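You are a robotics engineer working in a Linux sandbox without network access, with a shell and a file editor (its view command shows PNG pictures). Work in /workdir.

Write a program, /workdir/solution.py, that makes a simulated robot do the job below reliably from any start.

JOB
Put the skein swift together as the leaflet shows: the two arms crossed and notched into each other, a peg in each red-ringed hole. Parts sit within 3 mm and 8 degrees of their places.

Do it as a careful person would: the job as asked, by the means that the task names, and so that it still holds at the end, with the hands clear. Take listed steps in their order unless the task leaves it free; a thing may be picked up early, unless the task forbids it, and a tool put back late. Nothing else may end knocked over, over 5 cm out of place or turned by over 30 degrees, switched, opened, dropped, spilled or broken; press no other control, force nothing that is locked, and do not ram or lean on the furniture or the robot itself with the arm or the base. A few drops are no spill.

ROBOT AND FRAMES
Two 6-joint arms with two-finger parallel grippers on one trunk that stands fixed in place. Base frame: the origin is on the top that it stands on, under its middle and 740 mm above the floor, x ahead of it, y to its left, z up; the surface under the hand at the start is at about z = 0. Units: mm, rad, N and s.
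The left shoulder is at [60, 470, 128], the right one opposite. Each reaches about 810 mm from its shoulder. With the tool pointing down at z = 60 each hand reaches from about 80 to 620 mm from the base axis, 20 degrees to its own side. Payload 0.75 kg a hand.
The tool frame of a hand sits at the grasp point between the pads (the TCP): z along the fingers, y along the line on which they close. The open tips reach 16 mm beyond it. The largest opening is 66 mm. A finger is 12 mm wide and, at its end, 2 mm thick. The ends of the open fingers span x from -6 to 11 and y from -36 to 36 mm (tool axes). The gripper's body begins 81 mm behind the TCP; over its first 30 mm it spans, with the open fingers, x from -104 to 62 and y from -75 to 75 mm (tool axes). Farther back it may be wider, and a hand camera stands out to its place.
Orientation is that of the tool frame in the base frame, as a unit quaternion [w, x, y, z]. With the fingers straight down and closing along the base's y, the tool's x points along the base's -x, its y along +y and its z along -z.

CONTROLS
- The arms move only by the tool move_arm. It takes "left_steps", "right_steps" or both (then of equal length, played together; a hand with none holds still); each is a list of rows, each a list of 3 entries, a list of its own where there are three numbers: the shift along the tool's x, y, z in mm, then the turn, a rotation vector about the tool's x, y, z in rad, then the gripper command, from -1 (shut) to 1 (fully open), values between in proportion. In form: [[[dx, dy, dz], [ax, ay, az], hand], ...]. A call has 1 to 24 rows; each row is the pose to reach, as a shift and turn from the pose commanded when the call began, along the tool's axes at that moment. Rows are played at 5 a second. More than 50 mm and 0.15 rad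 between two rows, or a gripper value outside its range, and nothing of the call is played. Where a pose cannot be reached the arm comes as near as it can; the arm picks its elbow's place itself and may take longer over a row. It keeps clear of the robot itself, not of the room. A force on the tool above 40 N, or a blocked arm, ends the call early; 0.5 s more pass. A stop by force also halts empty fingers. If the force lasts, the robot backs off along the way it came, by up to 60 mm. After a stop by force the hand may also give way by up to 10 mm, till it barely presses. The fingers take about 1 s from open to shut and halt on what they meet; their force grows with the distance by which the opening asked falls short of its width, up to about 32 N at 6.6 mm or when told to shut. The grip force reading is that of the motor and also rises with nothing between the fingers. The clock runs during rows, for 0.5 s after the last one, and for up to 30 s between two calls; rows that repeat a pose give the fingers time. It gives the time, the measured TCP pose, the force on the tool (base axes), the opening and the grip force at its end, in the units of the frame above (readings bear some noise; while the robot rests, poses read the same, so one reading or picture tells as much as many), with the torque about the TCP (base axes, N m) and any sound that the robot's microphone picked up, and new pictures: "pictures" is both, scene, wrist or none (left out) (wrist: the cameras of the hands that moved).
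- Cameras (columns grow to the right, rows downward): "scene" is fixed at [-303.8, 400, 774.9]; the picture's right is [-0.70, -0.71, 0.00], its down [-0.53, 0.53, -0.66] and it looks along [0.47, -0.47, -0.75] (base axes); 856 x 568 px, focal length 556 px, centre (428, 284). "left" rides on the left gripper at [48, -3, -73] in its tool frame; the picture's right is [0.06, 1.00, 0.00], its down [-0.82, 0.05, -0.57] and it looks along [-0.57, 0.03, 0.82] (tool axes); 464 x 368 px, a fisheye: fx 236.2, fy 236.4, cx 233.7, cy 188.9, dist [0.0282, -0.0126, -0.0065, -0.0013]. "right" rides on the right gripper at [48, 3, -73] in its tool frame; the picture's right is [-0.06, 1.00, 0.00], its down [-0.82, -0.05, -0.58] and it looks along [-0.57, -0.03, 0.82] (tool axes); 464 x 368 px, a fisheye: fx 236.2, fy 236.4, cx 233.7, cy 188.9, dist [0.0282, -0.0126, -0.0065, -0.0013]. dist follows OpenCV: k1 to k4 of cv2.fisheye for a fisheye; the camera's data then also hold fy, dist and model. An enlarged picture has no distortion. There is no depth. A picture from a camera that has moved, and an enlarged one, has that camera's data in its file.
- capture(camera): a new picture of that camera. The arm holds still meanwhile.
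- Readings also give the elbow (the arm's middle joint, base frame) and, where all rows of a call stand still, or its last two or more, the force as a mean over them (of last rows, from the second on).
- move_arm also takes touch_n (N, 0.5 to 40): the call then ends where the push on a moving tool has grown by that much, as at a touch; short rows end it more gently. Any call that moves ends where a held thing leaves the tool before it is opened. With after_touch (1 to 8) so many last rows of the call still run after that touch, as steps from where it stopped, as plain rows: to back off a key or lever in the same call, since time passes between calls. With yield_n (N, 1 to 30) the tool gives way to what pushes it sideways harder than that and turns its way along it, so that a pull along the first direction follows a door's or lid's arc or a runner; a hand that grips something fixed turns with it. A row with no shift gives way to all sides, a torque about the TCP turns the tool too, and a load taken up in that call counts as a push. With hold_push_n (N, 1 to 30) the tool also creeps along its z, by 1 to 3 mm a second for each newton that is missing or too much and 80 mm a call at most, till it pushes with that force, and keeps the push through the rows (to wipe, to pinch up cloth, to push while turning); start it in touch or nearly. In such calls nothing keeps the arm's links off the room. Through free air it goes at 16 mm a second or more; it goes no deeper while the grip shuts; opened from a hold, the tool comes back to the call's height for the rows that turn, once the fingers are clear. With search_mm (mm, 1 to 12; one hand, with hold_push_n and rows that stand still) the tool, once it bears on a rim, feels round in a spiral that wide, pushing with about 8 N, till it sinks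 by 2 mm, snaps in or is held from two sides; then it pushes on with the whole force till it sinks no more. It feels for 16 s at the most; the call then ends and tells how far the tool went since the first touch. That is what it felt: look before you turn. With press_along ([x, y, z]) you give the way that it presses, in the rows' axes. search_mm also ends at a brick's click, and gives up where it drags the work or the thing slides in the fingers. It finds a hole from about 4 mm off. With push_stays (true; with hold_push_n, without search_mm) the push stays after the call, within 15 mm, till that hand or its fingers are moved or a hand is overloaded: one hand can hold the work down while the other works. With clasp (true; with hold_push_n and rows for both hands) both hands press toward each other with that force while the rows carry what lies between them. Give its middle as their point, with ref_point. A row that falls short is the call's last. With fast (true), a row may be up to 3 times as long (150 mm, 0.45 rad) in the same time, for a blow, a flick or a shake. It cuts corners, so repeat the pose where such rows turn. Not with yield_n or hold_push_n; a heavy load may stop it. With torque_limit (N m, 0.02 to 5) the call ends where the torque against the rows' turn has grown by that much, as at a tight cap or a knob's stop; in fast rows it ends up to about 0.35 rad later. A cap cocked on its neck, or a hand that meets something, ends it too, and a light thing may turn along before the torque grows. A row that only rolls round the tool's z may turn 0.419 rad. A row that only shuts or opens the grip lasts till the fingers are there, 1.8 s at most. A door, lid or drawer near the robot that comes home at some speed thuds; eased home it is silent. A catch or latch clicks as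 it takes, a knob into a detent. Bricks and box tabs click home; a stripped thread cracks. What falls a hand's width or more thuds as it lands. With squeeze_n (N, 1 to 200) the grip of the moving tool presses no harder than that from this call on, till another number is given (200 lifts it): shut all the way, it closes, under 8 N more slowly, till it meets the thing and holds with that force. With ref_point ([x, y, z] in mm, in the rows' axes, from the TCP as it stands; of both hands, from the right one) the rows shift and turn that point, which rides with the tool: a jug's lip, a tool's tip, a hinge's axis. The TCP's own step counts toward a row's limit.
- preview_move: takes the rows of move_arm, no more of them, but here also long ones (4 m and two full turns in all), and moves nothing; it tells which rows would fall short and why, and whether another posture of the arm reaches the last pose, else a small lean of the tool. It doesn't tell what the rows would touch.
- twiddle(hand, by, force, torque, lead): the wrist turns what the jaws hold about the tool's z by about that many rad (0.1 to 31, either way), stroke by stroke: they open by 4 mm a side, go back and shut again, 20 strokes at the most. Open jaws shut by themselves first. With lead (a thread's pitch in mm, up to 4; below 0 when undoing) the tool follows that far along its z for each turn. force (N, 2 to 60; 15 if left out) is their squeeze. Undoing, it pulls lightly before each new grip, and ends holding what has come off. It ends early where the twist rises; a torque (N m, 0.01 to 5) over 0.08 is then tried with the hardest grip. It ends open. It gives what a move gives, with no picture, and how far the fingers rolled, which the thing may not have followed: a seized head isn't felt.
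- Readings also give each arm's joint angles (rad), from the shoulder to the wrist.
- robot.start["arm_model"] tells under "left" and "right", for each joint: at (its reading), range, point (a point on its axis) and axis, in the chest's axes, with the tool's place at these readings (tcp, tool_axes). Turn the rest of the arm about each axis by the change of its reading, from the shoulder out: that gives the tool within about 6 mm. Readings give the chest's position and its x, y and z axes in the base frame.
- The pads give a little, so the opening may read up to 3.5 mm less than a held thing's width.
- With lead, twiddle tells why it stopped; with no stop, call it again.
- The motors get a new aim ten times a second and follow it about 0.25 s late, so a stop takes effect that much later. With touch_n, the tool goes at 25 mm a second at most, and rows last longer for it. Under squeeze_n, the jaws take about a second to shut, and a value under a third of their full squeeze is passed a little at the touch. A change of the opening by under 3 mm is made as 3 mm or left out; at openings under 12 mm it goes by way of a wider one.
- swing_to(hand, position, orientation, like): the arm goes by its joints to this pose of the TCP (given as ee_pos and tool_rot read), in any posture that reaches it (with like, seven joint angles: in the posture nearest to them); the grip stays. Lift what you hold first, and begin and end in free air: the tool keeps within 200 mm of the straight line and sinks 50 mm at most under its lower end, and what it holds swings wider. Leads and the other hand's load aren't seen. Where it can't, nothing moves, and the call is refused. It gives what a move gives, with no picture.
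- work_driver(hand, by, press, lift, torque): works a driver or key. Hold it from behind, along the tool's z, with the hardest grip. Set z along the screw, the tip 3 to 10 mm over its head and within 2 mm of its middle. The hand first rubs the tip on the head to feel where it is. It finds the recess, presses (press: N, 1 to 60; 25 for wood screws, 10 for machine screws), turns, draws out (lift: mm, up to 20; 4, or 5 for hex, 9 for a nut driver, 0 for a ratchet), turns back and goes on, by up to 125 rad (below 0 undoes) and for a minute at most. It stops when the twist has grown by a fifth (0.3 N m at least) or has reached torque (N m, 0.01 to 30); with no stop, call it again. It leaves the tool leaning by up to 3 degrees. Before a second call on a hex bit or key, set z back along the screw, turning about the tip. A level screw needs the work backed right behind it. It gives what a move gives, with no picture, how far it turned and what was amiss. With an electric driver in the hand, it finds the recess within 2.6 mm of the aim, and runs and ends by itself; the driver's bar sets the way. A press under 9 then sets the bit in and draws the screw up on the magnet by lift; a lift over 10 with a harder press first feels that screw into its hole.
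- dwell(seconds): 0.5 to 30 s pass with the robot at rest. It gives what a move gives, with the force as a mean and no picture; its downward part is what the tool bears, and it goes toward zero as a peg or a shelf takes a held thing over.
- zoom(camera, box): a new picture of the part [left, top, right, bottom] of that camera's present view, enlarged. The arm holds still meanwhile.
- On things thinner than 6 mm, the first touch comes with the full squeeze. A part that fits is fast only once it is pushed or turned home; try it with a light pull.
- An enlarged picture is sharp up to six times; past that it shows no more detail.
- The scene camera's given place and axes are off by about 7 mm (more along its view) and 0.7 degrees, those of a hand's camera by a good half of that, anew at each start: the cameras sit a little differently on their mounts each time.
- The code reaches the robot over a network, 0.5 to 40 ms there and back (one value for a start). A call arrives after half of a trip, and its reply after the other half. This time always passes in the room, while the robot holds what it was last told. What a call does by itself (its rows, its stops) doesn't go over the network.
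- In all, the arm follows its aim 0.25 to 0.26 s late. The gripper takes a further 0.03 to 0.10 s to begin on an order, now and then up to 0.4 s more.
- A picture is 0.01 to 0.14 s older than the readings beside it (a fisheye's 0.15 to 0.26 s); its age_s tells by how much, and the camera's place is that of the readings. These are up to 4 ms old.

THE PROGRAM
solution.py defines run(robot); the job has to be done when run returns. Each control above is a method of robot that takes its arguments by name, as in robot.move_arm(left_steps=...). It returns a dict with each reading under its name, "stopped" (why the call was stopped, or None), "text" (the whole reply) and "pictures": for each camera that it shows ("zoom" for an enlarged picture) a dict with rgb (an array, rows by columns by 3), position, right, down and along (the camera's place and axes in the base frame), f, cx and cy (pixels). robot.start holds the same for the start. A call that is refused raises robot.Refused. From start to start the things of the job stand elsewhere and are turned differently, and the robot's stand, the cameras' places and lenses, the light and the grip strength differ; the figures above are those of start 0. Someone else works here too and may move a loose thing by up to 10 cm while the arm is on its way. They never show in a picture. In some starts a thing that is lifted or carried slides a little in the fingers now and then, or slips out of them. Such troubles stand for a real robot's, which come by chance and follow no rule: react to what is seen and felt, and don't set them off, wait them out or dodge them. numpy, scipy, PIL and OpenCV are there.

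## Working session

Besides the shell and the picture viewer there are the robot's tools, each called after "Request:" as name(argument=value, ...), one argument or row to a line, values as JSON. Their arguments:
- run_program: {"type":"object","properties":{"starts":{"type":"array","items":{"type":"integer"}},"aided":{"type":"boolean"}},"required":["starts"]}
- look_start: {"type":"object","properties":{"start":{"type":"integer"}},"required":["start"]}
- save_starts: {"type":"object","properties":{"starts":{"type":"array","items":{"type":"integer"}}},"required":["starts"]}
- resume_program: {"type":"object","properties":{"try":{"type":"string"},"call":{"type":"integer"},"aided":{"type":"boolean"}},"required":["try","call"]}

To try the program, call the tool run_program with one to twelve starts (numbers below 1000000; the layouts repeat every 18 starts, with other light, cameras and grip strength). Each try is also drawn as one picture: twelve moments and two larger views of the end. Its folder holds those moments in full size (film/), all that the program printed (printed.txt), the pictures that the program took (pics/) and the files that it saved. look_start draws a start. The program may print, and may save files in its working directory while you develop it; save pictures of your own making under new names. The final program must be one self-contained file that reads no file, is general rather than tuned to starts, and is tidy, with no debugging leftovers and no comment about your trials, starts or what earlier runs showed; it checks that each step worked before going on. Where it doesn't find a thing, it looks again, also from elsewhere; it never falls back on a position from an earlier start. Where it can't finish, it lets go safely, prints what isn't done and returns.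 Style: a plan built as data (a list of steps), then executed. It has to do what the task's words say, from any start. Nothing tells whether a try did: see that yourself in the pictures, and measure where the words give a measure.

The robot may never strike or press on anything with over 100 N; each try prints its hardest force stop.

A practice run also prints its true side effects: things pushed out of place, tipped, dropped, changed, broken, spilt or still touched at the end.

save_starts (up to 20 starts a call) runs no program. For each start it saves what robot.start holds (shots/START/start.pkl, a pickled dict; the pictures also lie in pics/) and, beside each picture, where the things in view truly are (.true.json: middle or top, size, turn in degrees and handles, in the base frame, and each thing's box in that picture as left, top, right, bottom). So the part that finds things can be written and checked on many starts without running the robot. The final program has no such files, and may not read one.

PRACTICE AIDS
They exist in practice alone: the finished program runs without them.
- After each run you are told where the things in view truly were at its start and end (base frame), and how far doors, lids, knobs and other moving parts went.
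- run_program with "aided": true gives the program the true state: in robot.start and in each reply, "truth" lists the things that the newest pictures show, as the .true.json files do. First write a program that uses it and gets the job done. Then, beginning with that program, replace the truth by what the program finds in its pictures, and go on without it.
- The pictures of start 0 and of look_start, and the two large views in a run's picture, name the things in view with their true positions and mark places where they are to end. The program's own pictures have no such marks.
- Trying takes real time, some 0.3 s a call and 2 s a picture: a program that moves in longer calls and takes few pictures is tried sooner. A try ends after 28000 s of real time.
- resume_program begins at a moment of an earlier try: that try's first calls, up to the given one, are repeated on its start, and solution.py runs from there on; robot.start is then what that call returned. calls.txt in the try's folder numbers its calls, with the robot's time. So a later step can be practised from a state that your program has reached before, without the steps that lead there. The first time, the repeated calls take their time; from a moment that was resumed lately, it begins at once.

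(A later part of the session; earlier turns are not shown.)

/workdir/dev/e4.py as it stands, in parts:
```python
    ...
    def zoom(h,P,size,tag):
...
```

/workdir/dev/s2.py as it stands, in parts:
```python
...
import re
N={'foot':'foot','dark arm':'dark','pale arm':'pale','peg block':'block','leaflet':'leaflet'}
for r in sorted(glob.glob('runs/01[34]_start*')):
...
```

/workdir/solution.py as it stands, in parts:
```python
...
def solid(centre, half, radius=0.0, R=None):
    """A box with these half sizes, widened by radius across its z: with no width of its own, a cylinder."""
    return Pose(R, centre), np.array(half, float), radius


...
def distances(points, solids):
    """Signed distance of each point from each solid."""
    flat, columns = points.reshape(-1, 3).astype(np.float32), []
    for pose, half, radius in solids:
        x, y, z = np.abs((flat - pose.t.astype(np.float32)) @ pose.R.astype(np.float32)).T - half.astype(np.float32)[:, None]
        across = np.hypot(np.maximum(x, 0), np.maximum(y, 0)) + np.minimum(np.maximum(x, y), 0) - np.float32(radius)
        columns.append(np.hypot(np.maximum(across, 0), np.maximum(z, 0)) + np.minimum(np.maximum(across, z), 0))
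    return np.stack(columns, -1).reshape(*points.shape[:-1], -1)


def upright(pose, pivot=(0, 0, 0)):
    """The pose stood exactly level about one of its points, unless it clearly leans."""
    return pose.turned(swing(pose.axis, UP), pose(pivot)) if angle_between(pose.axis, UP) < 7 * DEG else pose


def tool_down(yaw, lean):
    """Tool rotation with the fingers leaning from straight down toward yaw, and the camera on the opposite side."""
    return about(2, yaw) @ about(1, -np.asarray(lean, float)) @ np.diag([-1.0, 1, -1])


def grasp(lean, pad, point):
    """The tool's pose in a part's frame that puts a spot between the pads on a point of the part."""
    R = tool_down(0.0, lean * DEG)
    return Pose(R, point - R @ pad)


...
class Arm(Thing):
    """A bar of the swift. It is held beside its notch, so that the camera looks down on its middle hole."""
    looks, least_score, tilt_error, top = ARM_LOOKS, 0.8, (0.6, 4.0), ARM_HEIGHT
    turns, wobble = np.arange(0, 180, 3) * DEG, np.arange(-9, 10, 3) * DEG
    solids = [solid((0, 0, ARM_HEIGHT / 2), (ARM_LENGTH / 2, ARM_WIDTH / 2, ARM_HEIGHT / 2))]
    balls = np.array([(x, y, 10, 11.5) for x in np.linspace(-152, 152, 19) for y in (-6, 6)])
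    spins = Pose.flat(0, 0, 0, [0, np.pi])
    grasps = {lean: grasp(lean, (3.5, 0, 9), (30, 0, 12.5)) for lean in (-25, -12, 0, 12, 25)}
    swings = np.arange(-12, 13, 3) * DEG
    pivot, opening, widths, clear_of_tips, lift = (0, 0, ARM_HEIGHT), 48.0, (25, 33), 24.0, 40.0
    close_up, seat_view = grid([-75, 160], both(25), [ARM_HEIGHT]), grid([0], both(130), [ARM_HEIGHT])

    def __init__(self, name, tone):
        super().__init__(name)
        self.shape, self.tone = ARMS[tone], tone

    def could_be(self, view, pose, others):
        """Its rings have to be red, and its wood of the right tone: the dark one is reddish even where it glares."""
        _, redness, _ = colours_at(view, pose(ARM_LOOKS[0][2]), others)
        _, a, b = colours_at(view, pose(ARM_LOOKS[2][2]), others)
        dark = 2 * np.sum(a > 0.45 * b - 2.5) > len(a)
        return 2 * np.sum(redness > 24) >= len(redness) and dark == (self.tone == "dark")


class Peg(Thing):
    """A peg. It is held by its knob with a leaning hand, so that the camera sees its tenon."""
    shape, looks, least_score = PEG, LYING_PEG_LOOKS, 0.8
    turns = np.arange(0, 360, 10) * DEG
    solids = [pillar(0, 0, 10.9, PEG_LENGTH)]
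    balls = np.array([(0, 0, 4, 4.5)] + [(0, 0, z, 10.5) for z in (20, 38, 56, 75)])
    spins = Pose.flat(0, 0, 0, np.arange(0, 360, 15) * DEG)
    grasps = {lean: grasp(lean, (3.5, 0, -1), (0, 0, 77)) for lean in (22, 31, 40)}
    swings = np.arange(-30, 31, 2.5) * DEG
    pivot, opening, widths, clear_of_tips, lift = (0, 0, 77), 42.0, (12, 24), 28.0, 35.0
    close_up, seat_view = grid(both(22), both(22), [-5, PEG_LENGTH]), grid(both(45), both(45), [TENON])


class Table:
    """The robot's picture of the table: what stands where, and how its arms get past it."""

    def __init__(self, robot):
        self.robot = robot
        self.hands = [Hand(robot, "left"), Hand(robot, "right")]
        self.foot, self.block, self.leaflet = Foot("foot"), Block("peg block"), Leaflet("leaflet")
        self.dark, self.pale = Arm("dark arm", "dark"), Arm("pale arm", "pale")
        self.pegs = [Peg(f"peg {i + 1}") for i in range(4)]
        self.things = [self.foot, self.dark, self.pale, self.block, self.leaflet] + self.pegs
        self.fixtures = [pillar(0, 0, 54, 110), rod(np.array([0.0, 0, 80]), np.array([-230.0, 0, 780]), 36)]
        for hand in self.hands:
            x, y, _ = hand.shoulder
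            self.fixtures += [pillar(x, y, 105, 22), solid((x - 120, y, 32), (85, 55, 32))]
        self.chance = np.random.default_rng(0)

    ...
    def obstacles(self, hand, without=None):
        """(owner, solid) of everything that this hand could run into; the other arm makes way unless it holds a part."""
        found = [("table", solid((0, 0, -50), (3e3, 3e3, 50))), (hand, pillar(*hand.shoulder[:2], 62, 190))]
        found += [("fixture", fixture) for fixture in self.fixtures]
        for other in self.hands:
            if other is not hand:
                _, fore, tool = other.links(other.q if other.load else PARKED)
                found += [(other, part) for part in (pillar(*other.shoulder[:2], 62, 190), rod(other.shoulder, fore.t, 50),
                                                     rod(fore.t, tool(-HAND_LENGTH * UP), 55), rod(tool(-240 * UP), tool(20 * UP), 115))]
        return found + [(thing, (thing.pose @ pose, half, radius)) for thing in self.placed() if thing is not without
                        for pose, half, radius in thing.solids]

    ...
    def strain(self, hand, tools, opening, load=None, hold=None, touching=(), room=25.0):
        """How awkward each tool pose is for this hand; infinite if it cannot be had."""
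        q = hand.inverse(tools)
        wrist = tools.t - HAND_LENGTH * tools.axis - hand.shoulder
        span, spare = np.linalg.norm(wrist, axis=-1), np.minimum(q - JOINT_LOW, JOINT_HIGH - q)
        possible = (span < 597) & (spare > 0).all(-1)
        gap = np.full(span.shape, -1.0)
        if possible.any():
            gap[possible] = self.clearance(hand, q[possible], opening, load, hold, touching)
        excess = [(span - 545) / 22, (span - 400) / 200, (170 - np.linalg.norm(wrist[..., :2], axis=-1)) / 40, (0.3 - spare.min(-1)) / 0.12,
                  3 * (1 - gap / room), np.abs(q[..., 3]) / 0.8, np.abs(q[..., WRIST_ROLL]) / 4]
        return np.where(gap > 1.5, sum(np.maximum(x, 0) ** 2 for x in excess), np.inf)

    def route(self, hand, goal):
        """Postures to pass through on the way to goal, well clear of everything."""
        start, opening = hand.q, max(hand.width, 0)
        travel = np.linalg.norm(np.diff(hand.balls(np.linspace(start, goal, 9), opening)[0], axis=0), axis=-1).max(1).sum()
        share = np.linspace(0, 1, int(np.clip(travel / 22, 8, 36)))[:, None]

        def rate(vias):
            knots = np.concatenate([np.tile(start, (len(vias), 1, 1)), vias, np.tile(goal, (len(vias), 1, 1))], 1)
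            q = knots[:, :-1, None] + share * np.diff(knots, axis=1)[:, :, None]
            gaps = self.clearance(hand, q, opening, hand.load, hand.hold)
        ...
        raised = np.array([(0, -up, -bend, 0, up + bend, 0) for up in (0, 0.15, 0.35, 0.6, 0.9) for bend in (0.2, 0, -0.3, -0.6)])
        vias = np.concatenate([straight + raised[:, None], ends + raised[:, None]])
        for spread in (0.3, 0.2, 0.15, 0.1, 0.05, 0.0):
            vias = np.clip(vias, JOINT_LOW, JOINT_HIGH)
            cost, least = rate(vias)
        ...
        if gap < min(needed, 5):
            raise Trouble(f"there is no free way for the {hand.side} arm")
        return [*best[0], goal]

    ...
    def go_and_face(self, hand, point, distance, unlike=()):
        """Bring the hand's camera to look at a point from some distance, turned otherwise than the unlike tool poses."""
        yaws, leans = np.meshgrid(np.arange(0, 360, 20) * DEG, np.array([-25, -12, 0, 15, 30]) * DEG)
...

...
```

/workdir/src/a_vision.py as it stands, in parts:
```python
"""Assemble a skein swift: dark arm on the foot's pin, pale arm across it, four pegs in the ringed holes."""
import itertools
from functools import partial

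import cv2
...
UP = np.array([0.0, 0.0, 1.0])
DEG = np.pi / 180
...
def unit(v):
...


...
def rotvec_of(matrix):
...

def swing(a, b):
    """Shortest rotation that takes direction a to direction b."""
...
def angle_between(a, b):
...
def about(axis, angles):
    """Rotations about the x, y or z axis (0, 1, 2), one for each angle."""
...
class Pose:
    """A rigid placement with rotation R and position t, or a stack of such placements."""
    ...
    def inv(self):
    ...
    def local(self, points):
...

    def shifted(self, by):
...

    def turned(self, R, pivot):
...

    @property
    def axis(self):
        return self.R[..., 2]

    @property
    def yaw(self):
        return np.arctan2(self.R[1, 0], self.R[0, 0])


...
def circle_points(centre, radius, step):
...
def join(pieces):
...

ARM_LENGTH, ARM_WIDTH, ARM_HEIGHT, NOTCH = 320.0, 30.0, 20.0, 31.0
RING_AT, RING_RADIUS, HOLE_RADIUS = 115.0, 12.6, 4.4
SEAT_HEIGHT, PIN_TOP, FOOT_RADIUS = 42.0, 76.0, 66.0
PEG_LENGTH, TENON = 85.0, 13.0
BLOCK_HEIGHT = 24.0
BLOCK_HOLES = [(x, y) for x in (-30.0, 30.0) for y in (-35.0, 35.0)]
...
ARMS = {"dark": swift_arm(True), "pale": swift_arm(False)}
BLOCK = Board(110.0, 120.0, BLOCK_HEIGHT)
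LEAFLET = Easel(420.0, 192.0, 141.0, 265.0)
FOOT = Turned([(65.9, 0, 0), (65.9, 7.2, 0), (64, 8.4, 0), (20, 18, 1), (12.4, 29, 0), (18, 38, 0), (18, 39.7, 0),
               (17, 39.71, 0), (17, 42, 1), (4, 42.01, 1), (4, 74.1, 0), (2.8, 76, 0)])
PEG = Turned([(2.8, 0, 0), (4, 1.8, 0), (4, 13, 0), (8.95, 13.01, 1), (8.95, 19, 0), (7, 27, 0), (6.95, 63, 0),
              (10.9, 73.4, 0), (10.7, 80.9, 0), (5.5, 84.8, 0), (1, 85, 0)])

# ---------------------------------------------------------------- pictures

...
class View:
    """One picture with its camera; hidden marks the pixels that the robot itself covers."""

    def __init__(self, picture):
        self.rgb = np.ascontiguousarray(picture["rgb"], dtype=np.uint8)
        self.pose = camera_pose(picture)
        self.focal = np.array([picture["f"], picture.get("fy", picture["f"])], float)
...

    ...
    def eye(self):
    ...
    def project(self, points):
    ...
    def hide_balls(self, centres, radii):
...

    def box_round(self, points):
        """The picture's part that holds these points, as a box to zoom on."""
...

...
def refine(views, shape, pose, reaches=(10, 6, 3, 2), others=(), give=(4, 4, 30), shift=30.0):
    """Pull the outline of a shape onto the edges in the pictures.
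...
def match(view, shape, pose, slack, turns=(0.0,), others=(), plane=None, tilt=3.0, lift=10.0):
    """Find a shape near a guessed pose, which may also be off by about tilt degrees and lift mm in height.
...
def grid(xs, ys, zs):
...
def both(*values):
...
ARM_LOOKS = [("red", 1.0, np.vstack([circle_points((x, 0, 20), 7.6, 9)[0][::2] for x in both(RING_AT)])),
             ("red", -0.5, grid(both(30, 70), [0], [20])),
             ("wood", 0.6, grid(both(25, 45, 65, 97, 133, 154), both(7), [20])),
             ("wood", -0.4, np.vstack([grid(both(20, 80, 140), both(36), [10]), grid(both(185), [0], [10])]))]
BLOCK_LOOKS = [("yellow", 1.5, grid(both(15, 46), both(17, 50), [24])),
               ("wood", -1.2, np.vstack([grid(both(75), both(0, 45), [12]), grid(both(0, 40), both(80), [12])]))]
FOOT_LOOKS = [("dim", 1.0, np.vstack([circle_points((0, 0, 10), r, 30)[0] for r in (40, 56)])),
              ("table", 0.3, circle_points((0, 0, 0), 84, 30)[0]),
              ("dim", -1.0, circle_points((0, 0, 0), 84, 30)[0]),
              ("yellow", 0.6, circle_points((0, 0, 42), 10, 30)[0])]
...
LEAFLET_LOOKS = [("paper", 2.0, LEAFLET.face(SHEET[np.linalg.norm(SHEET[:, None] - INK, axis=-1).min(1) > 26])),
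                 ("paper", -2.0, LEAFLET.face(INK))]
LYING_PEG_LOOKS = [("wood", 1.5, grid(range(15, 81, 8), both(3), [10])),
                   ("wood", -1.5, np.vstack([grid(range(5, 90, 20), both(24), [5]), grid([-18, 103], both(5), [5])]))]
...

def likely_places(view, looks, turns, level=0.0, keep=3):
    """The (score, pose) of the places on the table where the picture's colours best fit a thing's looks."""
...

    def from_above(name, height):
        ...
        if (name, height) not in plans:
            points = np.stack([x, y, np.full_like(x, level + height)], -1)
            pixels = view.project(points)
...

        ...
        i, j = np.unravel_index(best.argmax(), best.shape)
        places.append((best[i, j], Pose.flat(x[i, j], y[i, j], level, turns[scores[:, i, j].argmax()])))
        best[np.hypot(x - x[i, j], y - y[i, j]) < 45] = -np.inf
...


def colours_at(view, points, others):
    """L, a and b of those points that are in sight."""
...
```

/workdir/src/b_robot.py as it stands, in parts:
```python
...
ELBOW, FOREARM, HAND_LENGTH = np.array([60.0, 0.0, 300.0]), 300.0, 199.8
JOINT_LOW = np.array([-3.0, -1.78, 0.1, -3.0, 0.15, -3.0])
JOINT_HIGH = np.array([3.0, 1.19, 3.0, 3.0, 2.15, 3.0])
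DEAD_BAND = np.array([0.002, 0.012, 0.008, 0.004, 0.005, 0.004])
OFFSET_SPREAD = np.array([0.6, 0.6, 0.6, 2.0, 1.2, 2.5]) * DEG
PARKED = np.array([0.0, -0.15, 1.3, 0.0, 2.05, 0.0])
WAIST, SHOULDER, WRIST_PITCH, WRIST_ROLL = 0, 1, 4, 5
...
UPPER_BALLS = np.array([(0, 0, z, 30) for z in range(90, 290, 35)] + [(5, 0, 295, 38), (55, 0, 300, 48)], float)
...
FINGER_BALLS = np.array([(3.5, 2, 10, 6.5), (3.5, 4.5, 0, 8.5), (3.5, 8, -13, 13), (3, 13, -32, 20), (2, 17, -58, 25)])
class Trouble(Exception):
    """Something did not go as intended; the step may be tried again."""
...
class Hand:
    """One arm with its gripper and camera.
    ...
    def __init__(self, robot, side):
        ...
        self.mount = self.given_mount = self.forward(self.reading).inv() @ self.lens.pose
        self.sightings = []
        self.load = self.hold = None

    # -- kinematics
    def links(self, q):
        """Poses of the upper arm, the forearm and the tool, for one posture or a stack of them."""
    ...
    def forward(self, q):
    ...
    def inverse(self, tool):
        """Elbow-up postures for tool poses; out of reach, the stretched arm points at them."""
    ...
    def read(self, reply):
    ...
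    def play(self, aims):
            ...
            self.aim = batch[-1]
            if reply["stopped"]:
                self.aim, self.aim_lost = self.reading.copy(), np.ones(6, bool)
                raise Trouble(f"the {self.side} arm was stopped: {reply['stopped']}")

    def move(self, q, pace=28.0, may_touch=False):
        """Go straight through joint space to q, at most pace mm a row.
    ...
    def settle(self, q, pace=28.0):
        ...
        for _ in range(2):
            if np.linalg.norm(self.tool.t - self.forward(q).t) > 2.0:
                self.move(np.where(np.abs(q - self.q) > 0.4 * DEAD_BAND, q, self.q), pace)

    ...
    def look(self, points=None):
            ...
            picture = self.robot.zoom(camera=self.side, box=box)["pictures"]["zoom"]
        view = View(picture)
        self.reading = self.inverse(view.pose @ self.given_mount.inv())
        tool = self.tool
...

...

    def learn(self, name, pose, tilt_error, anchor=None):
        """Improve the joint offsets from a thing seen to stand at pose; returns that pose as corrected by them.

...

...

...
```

```bash
cd /workdir && python3 - <<'E'
import re
p='src/a_vision.py'; s=open(p).read()
s=s.replace('''import itertools
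from functools import partial
''','''import copy
import itertools
from collections import namedtuple
from functools import partial
''')
s=s.replace('''ARM_LENGTH, ARM_WIDTH, ARM_HEIGHT, NOTCH =''','''class Group(Shape):
    """Several (shape, pose) that keep their places in one frame."""

    def __init__(self, members):
        self.members = members

    def hides(self, points, eye):
        return np.any([shape.hides(pose.local(points), pose.local(eye)) for shape, pose in self.members], 0)

    def edges(self, eye, step):
        pieces = [(pose, *shape.edges(pose.local(eye), step)) for shape, pose in self.members]
        return join([(pose(points), tangents @ pose.R.T) for pose, points, tangents in pieces])


ARM_LENGTH, ARM_WIDTH, ARM_HEIGHT, NOTCH =''')
s=s.replace('''    """One picture with its camera; hidden marks the pixels that the robot itself covers."""

    def __init__(self, picture):
        self.rgb = np.ascontiguousarray(picture["rgb"], dtype=np.uint8)
''','''    """One picture, of the scene camera or of a hand's; hidden marks the pixels that the robot itself covers."""

    def __init__(self, picture, hand=None):
        self.rgb, self.hand = np.ascontiguousarray(picture["rgb"], dtype=np.uint8), hand
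''')
s=s.replace('''    def box_round(self, points):''','''    def without(self, bodies):
        """The same view with some convex bodies hidden, each given by points on it."""
        view = copy.copy(self)
        view.hidden = self.hidden.copy()
        for points in bodies:
            pixels = self.project(points)[self.pose.local(points)[:, 2] > 15]
            if len(pixels):
                cv2.fillConvexPoly(view.hidden, cv2.convexHull(np.clip(pixels, -2e4, 2e4).astype(np.int32)), 1)
        return view

    def box_round(self, points):''')
s=s.replace('def likely_places(view, looks, turns, level=0.0, keep=3):','def likely_places(view, looks, turns, keep=3):')
s=s.replace('np.full_like(x, level + height)','np.full_like(x, height)').replace('Pose.flat(x[i, j], y[i, j], level, turns','Pose.flat(x[i, j], y[i, j], 0, turns')
open(p,'w').write(s)

p='src/b_robot.py'; s=open(p).read()
s=s[:s.index('    def learn(self, name')].rstrip()+'\n'
s=s.replace('''        self.sightings = []
        self.load = self.hold = None
''','''        self.riders, self.shunned, self.setbacks = [], [], 0
''')
s=s.replace('''    @property
    def tool(self):
        return self.forward(self.q)
''','''    @property
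    def pose(self):
        return self.forward(self.q)

    @property
    def load(self):
        return self.riders[0] if self.riders else None
''')
s=s.replace('self.tool','self.pose')
s=s.replace('''            if reply["stopped"]:
                self.aim, self.aim_lost = self.reading.copy(), np.ones(6, bool)
                raise Trouble(f"the {self.side} arm was stopped: {reply['stopped']}")
''','''            if reply["stopped"] or "out of reach" in reply["text"]:
                self.aim, self.aim_lost = self.reading.copy(), np.ones(6, bool)
                raise Trouble(reply["stopped"] or f"the {self.side} arm cannot get there")
''')
s=s.replace('''        view = View(picture)
        self.reading''','''        view = View(picture, self)
        self.reading''')
s=s.replace("OFFSET_SPREAD = np.array([0.6, 0.6, 0.6, 2.0, 1.2, 2.5]) * DEG\n","OFFSET_SPREAD = np.array([0.6, 0.6, 0.6, 2.0, 1.2, 2.5]) * DEG\n")
open(p,'w').write(s)
E
cat > src/c_table.py <<'E'


# ---------------------------------------------------------------- what stands on the table

def solid(centre, half, radius=0.0, R=None):
    """A box with these half sizes, widened by radius across its z: with no width of its own, a cylinder."""
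    return Pose(R, centre), np.array(half, float), radius


def pillar(x, y, radius, height):
    return solid((x, y, height / 2), (0, 0, height / 2), radius)


def rod(a, b, radius):
    return solid((a + b) / 2, (0, 0, np.linalg.norm(b - a) / 2), radius, swing(UP, unit(b - a)))


def distances(points, solids):
    """Signed distance of each point from each solid."""
    flat, columns = points.reshape(-1, 3).astype(np.float32), []
    for pose, half, radius in solids:
        x, y, z = np.abs((flat - pose.t.astype(np.float32)) @ pose.R.astype(np.float32)).T - half.astype(np.float32)[:, None]
        across = np.hypot(np.maximum(x, 0), np.maximum(y, 0)) + np.minimum(np.maximum(x, y), 0) - np.float32(radius)
        columns.append(np.hypot(np.maximum(across, 0), np.maximum(z, 0)) + np.minimum(np.maximum(across, z), 0))
    return np.stack(columns, -1).reshape(*points.shape[:-1], -1)


def upright(pose, pivot=(0, 0, 0)):
    """The pose stood exactly level about one of its points, unless it clearly leans."""
    return pose.turned(swing(pose.axis, UP), pose(pivot)) if angle_between(pose.axis, UP) < 9 * DEG else pose


def tool_down(yaw, lean):
    """Tool rotation with the fingers leaning from straight down toward yaw, and the camera on the opposite side."""
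    return about(2, yaw) @ about(1, -np.asarray(lean, float)) @ np.diag([-1.0, 1, -1])


def grasp(lean, pad, point):
    """The tool's pose in a part's frame that puts a spot between the pads on a point of the part."""
    R = tool_down(0.0, lean * DEG)
    return Pose(R, point - R @ pad)


class Thing:
    """A loose thing. It is at place on its base, which is another thing, a hand, or None for the table.

    looks, turns and least_score serve to search for it, and wobble to find it again. tilt_error says how well a picture
    tells its tilt about x and y. stay names the time that it has spent at one place.
    """
    shape = looks = solids = tilt_error = None
    turns, wobble, least_score, at_rest = np.zeros(1), np.zeros(1), 0.8, Pose()
    stays = itertools.count()

    def __init__(self, name):
        self.name, self.base, self.place, self.riders = name, None, Pose(), []
        self.lost, self.stay = True, None

    @property
    def pose(self):
        return self.base.pose @ self.place if self.base else self.place

    @property
    def root(self):
        return self.base.root if isinstance(self.base, Thing) else self

    def family(self):
        """Itself and all that sits on it."""
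        return [self] + [member for rider in self.riders for member in rider.family()]

    def put(self, pose):
        """Note where it was seen; what it sits on and what sits on it go along."""
        if isinstance(self.base, Thing):
            self.base.put(pose @ self.place.inv())
        else:
            self.place = self.base.pose.inv() @ pose if self.base else pose

    def move_to(self, base, place):
        if self.base:
            self.base.riders.remove(self)
        if base:
            base.riders.append(self)
        self.base, self.place, self.lost, self.stay = base, place, False, next(self.stays)

    def hulls(self, margin):
        """Points round each of its solids."""
        corners = grid([-1, 0, 1], [-1, 0, 1], both(1))[:, None]
        return [(self.pose @ pose)((corners * half + circle_points((0, 0, 0), radius + margin, 99)[0]).reshape(-1, 3))
                for pose, half, radius in self.solids]

    def could_be(self, view, pose, others):
        return True


class Foot(Thing):
    shape, looks, least_score, tilt_error, top = FOOT, FOOT_LOOKS, 0.7, (0.6, 0.6), PIN_TOP
    solids = [pillar(0, 0, FOOT_RADIUS, 16), pillar(0, 0, 19, SEAT_HEIGHT), pillar(0, 0, 4, PIN_TOP)]


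class Block(Thing):
    shape, looks, least_score, tilt_error = BLOCK, BLOCK_LOOKS, 1.0, (1.0, 1.0)
    turns, wobble = np.arange(0, 180, 10) * DEG, np.array([-10, -5, 0, 5, 10, 80, 85, 90, 95, 100]) * DEG
    solids = [solid((0, 0, BLOCK_HEIGHT / 2), (55, 60, BLOCK_HEIGHT / 2))]


class Leaflet(Thing):
    shape, looks, least_score, tilt_error = LEAFLET, LEAFLET_LOOKS, 0.65, (3.0, 3.0)
    turns, wobble = np.arange(0, 360, 6) * DEG, np.array([-4, 0, 4]) * DEG
    solids = [solid(LEAFLET.face((0, 0, 150)), (222, 12, 160), R=LEAFLET.face.R), solid((0, 45, 85), (130, 55, 85))]


class Arm(Thing):
    """A bar of the swift. It is held beside its notch, so that the camera looks down on its middle hole."""
    looks, tilt_error, top = ARM_LOOKS, (4.0, 0.6), ARM_HEIGHT
    turns, wobble = np.arange(0, 180, 3) * DEG, np.arange(-9, 10, 3) * DEG
    solids = [solid((0, 0, ARM_HEIGHT / 2), (ARM_LENGTH / 2, ARM_WIDTH / 2, ARM_HEIGHT / 2))]
    balls = np.array([(x, y, 10, 11.5) for x in np.linspace(-152, 152, 19) for y in (-6, 6)])
    spins = Pose.flat(0, 0, 0, [0, np.pi])
    grasps = [grasp(lean, (3.5, 0, 9), (30, 0, 12.5)) for lean in (-25, -12, 0, 12, 25)]
    swings = np.arange(-12, 13, 3) * DEG
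    pivot, opening, widths, clear_of_tips, lift, stir_reach = (0, 0, ARM_HEIGHT), 48.0, (25, 33), 24.0, 45.0, 4.0
    close_up, seat_view = grid([-75, 160], both(25), [ARM_HEIGHT]), grid([0], both(130), [ARM_HEIGHT])

    def __init__(self, name, tone):
        super().__init__(name)
        self.shape, self.tone = ARMS[tone], tone

    def could_be(self, view, pose, others):
        """Its rings have to be red, and its wood of the right tone: the dark one is reddish even where it glares."""
        _, redness, _ = colours_at(view, pose(ARM_LOOKS[0][2]), others)
        _, a, b = colours_at(view, pose(ARM_LOOKS[2][2]), others)
        dark = 2 * np.sum(a > 0.45 * b - 2.5) > len(a)
        return 2 * np.sum(redness > 24) >= len(redness) and dark == (self.tone == "dark")


class Peg(Thing):
    """A peg. It is held by its knob with a leaning hand, so that the camera sees its tenon."""
    shape, looks, at_rest = PEG, LYING_PEG_LOOKS, Pose(about(1, 88 * DEG), (0, 0, 8.4))
    turns = np.arange(0, 360, 10) * DEG
    solids = [pillar(0, 0, 10.9, PEG_LENGTH)]
    balls = np.array([(0, 0, 4, 4.5)] + [(0, 0, z, 10.5) for z in (20, 38, 56, 75)])
    spins = Pose.flat(0, 0, 0, np.arange(0, 360, 15) * DEG)
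    grasps = [grasp(lean, (3.5, 0, -1), (0, 0, 77)) for lean in (22, 31, 40)]
    swings = np.arange(-30, 31, 2.5) * DEG
    pivot, opening, widths, clear_of_tips, lift, stir_reach = (0, 0, 77), 42.0, (10, 24), 28.0, 35.0, 1.6
    close_up, seat_view = grid(both(22), both(22), [-5, PEG_LENGTH]), grid(both(45), both(45), [TENON])


Sighting = namedtuple("Sighting", "arm stay reading R t tilt_error")


class Table:
    """The robot's picture of the table: what stands where, and how its arms get past it."""

    def __init__(self, robot):
        self.robot = robot
        self.hands = [Hand(robot, "left"), Hand(robot, "right")]
        self.foot, self.block, self.leaflet = Foot("foot"), Block("peg block"), Leaflet("leaflet")
        self.dark, self.pale = Arm("dark arm", "dark"), Arm("pale arm", "pale")
        self.pegs = [Peg(f"peg {i + 1}") for i in range(4)]
        for peg, (x, y) in zip(self.pegs, BLOCK_HOLES):
            peg.move_to(self.block, Pose.flat(x, y, BLOCK_HEIGHT - TENON))
        self.things = [self.foot, self.dark, self.pale, self.block, self.leaflet] + self.pegs
        self.fixtures = [pillar(0, 0, 54, 110), rod(np.array([0.0, 0, 80]), np.array([-230.0, 0, 780]), 36)]
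        for hand in self.hands:
            x, y, _ = hand.shoulder
            self.fixtures += [pillar(x, y, 117, 55), pillar(x, y, 82, 100), solid((x - 120, y, 32), (85, 55, 32))]
        self.sightings, self.anchors, self.scene_shift = [], {}, np.zeros(2)
        self.chance = np.random.default_rng(0)

    def known(self, but=()):
        return [thing for thing in self.things if not thing.root.lost and thing not in but]

    # -- keeping clear

    def obstacles(self, hand, load):
        """(owner, solid) of everything that this hand could run into; the other arm makes way unless it holds a part."""
        found = [("table", solid((0, 0, -50), (3e3, 3e3, 50))), (hand, pillar(*hand.shoulder[:2], 62, 190))]
        found += [("fixture", fixture) for fixture in self.fixtures]
        for other in self.hands:
            if other is not hand:
                _, fore, tool = other.links(other.q if other.load else PARKED)
                found += [(other, part) for part in (pillar(*other.shoulder[:2], 62, 190), rod(other.shoulder, fore.t, 50),
                                                     rod(fore.t, tool(-HAND_LENGTH * UP), 55), rod(tool(-240 * UP), tool(20 * UP), 115))]
        return found + [(thing, (thing.pose @ pose, half, radius)) for thing in self.known([load, hand.load])
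                        for pose, half, radius in thing.solids]

    def clearance(self, hand, q, opening=None, load=None, hold=None, touching=()):
        """How far the arm and a load are from anything, in each posture; fingers and load may be at the touching things.

        With no opening given, the hand is taken as it is now.
        """
        if opening is None:
            opening, load, hold = max(hand.width, hand.opening), hand.load, hand.load and hand.load.place
        centres, radii = hand.balls(q, opening)
        tips = len(radii) - 2 * len(FINGER_BALLS)
        if load:
            centres = np.concatenate([centres, (hand.forward(q) @ hold)(load.balls[:, :3])], -2)
            radii = np.r_[radii, load.balls[:, 3]]
        owners, solids = zip(*self.obstacles(hand, load))
        gaps = distances(centres, solids) - radii[:, None].astype(np.float32)
        gaps[..., :len(UPPER_BALLS), owners.index(hand)] = np.inf
        gaps[..., tips:, [i for i, owner in enumerate(owners) if owner in touching]] = np.inf
        return gaps.min((-1, -2))

    def strain(self, hand, tools, *carrying, touching=(), room=25.0):
        """How awkward each tool pose is for this hand; infinite if it cannot be had."""
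        q = hand.inverse(tools)
        wrist = tools.t - HAND_LENGTH * tools.axis - hand.shoulder
        span, spare = np.linalg.norm(wrist, axis=-1), np.minimum(q - JOINT_LOW, JOINT_HIGH - q)
        possible = (span < 597) & (spare > 0).all(-1)
        gap = np.full(span.shape, -1.0)
        if possible.any():
            gap[possible] = self.clearance(hand, q[possible], *carrying, touching=touching)
        excess = [(span - 545) / 22, (span - 400) / 200, (170 - np.linalg.norm(wrist[..., :2], axis=-1)) / 40, (0.3 - spare.min(-1)) / 0.12,
                  3 * (1 - gap / room), np.abs(q[..., 3]) / 0.8, np.abs(q[..., WRIST_ROLL]) / 4]
        excess += [(2 - np.linalg.norm(tools.R - bad.R, axis=(-1, -2)) / 0.4) * (np.linalg.norm(tools.t - bad.t, axis=-1) < 110)
                   for bad in hand.shunned]
        return np.where(gap > 1.5, sum(np.maximum(x, 0) ** 2 for x in excess), np.inf)

    def route(self, hand, goal):
        """Postures to pass through on the way to goal, well clear of everything."""
        start = hand.q
        travel = np.linalg.norm(np.diff(hand.balls(np.linspace(start, goal, 9), 0)[0], axis=0), axis=-1).max(1).sum()
        share = np.linspace(0, 1, int(np.clip(travel / 22, 8, 36)))[:, None]

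        def rate(vias):
            knots = np.concatenate([np.tile(start, (len(vias), 1, 1)), vias, np.tile(goal, (len(vias), 1, 1))], 1)
            q = knots[:, :-1, None] + share * np.diff(knots, axis=1)[:, :, None]
            gaps = self.clearance(hand, q)
            stride = np.linalg.norm(np.diff(knots, axis=1) * (500, 500, 350, 150, 200, 120), axis=-1)[..., None] / len(share)
            height = hand.forward(q).t[..., 2] / 300 if hand.load else 0
            least = gaps.min((1, 2))
            cost = (stride * (1 + height + (np.maximum(32 - gaps, 0) / 6) ** 2)).sum((1, 2))
            return cost + 300 * np.maximum(needed - least, 0), least

        ends = np.array([start, goal])
        needed = min(14.0, self.clearance(hand, ends).min() - 1)
        straight = np.linspace(start, goal, 4)[None, 1:3]
        if rate(straight)[1][0] >= (30 if needed == 14 else needed):
            return [goal]
        raised = np.array([(0, -up, -bend, 0, up + bend, 0) for up in (0, 0.15, 0.35, 0.6, 0.9) for bend in (0.2, 0, -0.3, -0.6)])
        vias = np.concatenate([straight + raised[:, None], ends + raised[:, None]])
        for spread in (0.3, 0.2, 0.15, 0.1, 0.05, 0.0):
            vias = np.clip(vias, JOINT_LOW, JOINT_HIGH)
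            cost, least = rate(vias)
            best, gap = vias[np.argsort(cost)[:4]], least[cost.argmin()]
            vias = np.concatenate([best, np.repeat(best, 7, 0) + self.chance.normal(0, spread, (28, 2, 6)) * (0.6, 0.6, 1, 1, 1, 1.5)])
        if gap < min(needed, 5):
            hand.shunned.append(hand.forward(goal))
            raise Trouble(f"there is no free way for the {hand.side} arm")
        return [*best[0], goal]

    def travel(self, hand, q):
        """Take a hand to posture q, after the other one has got out of its way."""
        for other in self.hands:
            if other is not hand and not other.load:
                self.park(other)
        for posture in self.route(hand, q):
            hand.move(posture, 20.0 if hand.load else 30.0)

    def park(self, hand):
        if np.abs(hand.q - PARKED).max() > 0.15:
            for posture in self.route(hand, PARKED):
                hand.move(posture, 30.0)

    def go_and_face(self, hand, point, distance, unlike=()):
        """Bring the hand's camera to look at a point from some distance, turned otherwise than the unlike tool poses."""
        yaws, leans = np.meshgrid(np.arange(0, 360, 20) * DEG, np.array([-25, -12, 0, 15, 30]) * DEG)
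        R = tool_down(yaws.ravel(), leans.ravel())
        tools = Pose(R, point - R @ (hand.mount.t + distance * unit(np.array([-0.3, 0, 1]))))
        cost = self.strain(hand, tools, room=60.0)
        for earlier in unlike:
            cost += 6 * np.maximum(1.2 - np.linalg.norm(rotvec_of(R @ earlier.R.T), axis=1), 0)
        if np.isinf(cost.min()):
            return False
        self.travel(hand, hand.inverse(tools[cost.argmin()]))
        return True

    # -- seeing

    def scene(self):
        """A new picture of the scene camera, enlarged round the table."""
        box = View(self.robot.start["pictures"]["scene"]).box_round(grid([-400, 700], both(480), [0, 250]))
        view = View(self.robot.zoom(camera="scene", box=box)["pictures"]["zoom"])
        view.pose = view.pose.shifted(np.r_[self.scene_shift, 0])
        view.hide_balls(np.linspace((0, 0, 30), (-230, 0, 780), 40), np.r_[48, 45, 40, np.full(37, 26)])
        for hand in self.hands:
            view.hide_balls(*hand.balls(hand.q, hand.width))
        return view

    def others(self, members):
        return [(other.shape, other.pose) for other in self.known(members)]

    def learn(self):
        """Fit both arms' joint offsets to all that was seen; returns, by that fit, where things stood in each stay.

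        They stand level on the table, and the scene camera has their places right but for a common shift.
        """
        arm, stay, readings, R, t, tilt_errors = map(np.array, zip(*self.sightings))
        stays = sorted({*stay, *self.anchors})
        anchors = np.array([self.anchors.get(key, (np.nan, np.nan)) for key in stays])
        index, far = np.searchsorted(stays, stay), np.linalg.norm(t, axis=1, keepdims=True)
        shoulders = np.array([hand.shoulder - self.hands[0].shoulder for hand in self.hands])

        def seen(offsets):
            return (self.hands[0].forward(readings + offsets[arm]) @ Pose(R, t)).shifted(shoulders[arm])

        def misses(x):
            shift, places, poses = x[12:14], x[14:].reshape(-1, 2), seen(x[:12].reshape(2, 6) * OFFSET_SPREAD)
            errors = np.c_[poses.t[:, 2:] / (2 + 0.004 * far), poses.R[:, 2, 1::-1] / (tilt_errors * DEG),
                           (poses.t[:, :2] - places[index]) / (1.5 + 0.015 * far)]
            return np.r_[errors.ravel(), np.nan_to_num(anchors + shift - places).ravel() / 5, shift / 12, x[:12]]

        offsets, places = np.array([hand.offsets for hand in self.hands]), anchors + self.scene_shift
        places[index] = seen(offsets).t[:, :2]
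        x = np.r_[(offsets / OFFSET_SPREAD).ravel(), self.scene_shift, places.ravel()]
        for loss in ("soft_l1", "cauchy"):
            x = least_squares(misses, x, loss=loss, f_scale=2.0, x_scale=np.r_[np.ones(12), np.full(len(x) - 12, 5)], max_nfev=15).x
        for hand, offsets in zip(self.hands, x[:12].reshape(2, 6)):
            hand.offsets = offsets * OFFSET_SPREAD
        self.scene_shift = x[12:14]
        return dict(zip(stays, x[14:].reshape(-1, 2)))

    def accept(self, view, thing, pose):
        """Take a pose as seen; a thing that stands on the table also teaches the arms their joint offsets."""
        hand = view.hand
        if hand is None:
            pose = pose.shifted((view.eye - pose.t) * (thing.at_rest.t[2] - pose.t[2]) / (view.eye[2] - pose.t[2]))
            self.anchors[thing.stay] = pose.t[:2] - self.scene_shift
        elif thing.tilt_error and thing.base is None:
            seen = hand.pose.inv() @ pose
            self.sightings.append(Sighting(self.hands.index(hand), thing.stay, hand.reading, seen.R, seen.t, thing.tilt_error))
            self.learn()
            view.pose, pose = hand.pose @ hand.mount, hand.pose @ seen
        thing.put(pose)

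    def fit_near(self, view, members, guess, slack):
        """The fit of a thing, and of the riders listed after it, within slack of a guess; None if it does not show there."""
        thing, others = members[0], self.others(members)
        shape = Group([(member.shape, thing.pose.inv() @ member.pose) for member in members])
        fit = match(view, shape, guess, slack, thing.wobble, others)
        good = fit.support > 0.6 and fit.count > 40 and abs(fit.pose.t[2] - guess.t[2]) < 28
        return fit if good and (thing.base or thing.could_be(view, fit.pose, others)) else None

    def spot(self, view, thing, slack):
        """Find a thing, with the pegs in it, within slack of where it is thought to be."""
        fit = self.fit_near(view, [thing] + [peg for peg in thing.riders if peg in self.pegs], upright(thing.pose), slack)
        if fit:
            self.accept(view, thing, fit.pose)
        return bool(fit)

    def search(self, view, thing):
        """Look all over a picture for a thing and what sits on it."""
        members, laden = thing.family(), thing.riders and not thing.lost
        looks = [(name, weight, (thing.pose.inv() @ member.pose)(points)) for member in members
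                 if member is thing or member not in self.pegs for name, weight, points in member.looks]
        rest = view.without([hull for other in self.known(members) for hull in other.hulls(3)])
        places = likely_places(rest, looks, thing.pose.yaw + np.arange(-45, 45, 3) * DEG if laden else thing.turns)
        fits = [(score, self.fit_near(view, members, guess @ thing.at_rest, 12)) for score, guess in places if score > thing.least_score]
        fits = [(score * fit.support, fit.pose) for score, fit in fits if fit]
        if fits:
            thing.move_to(None, thing.pose)
            self.accept(view, thing, max(fits, key=lambda item: item[0])[1])
        return bool(fits)

    def track(self, view, thing, pivot=(0, 0, 0), afresh=False):
        """Follow a thing that has hardly moved near its pivot; a held one may have slid or swung between the fingers."""
        others, held = self.others([thing]), thing.base in self.hands
        guess = thing.pose if held else upright(thing.pose, pivot)
        fit = refine([view], thing.shape, guess, (12, 6, 3, 2), others, (2, 2, 3), 4.0)
        if afresh or fit.support < 0.72:
            turns, plane = (thing.swings, thing.base.pose @ Pose(about(0, np.pi / 2))) if held else ([0.0], None)
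            fit = max(fit, match(view, thing.shape, guess, 12, turns, others, plane), key=lambda found: found.support)
        found = fit.support > 0.55 and fit.count > 30
        if found:
            thing.put(fit.pose)
        return found
E
```

```text
(no output)
```

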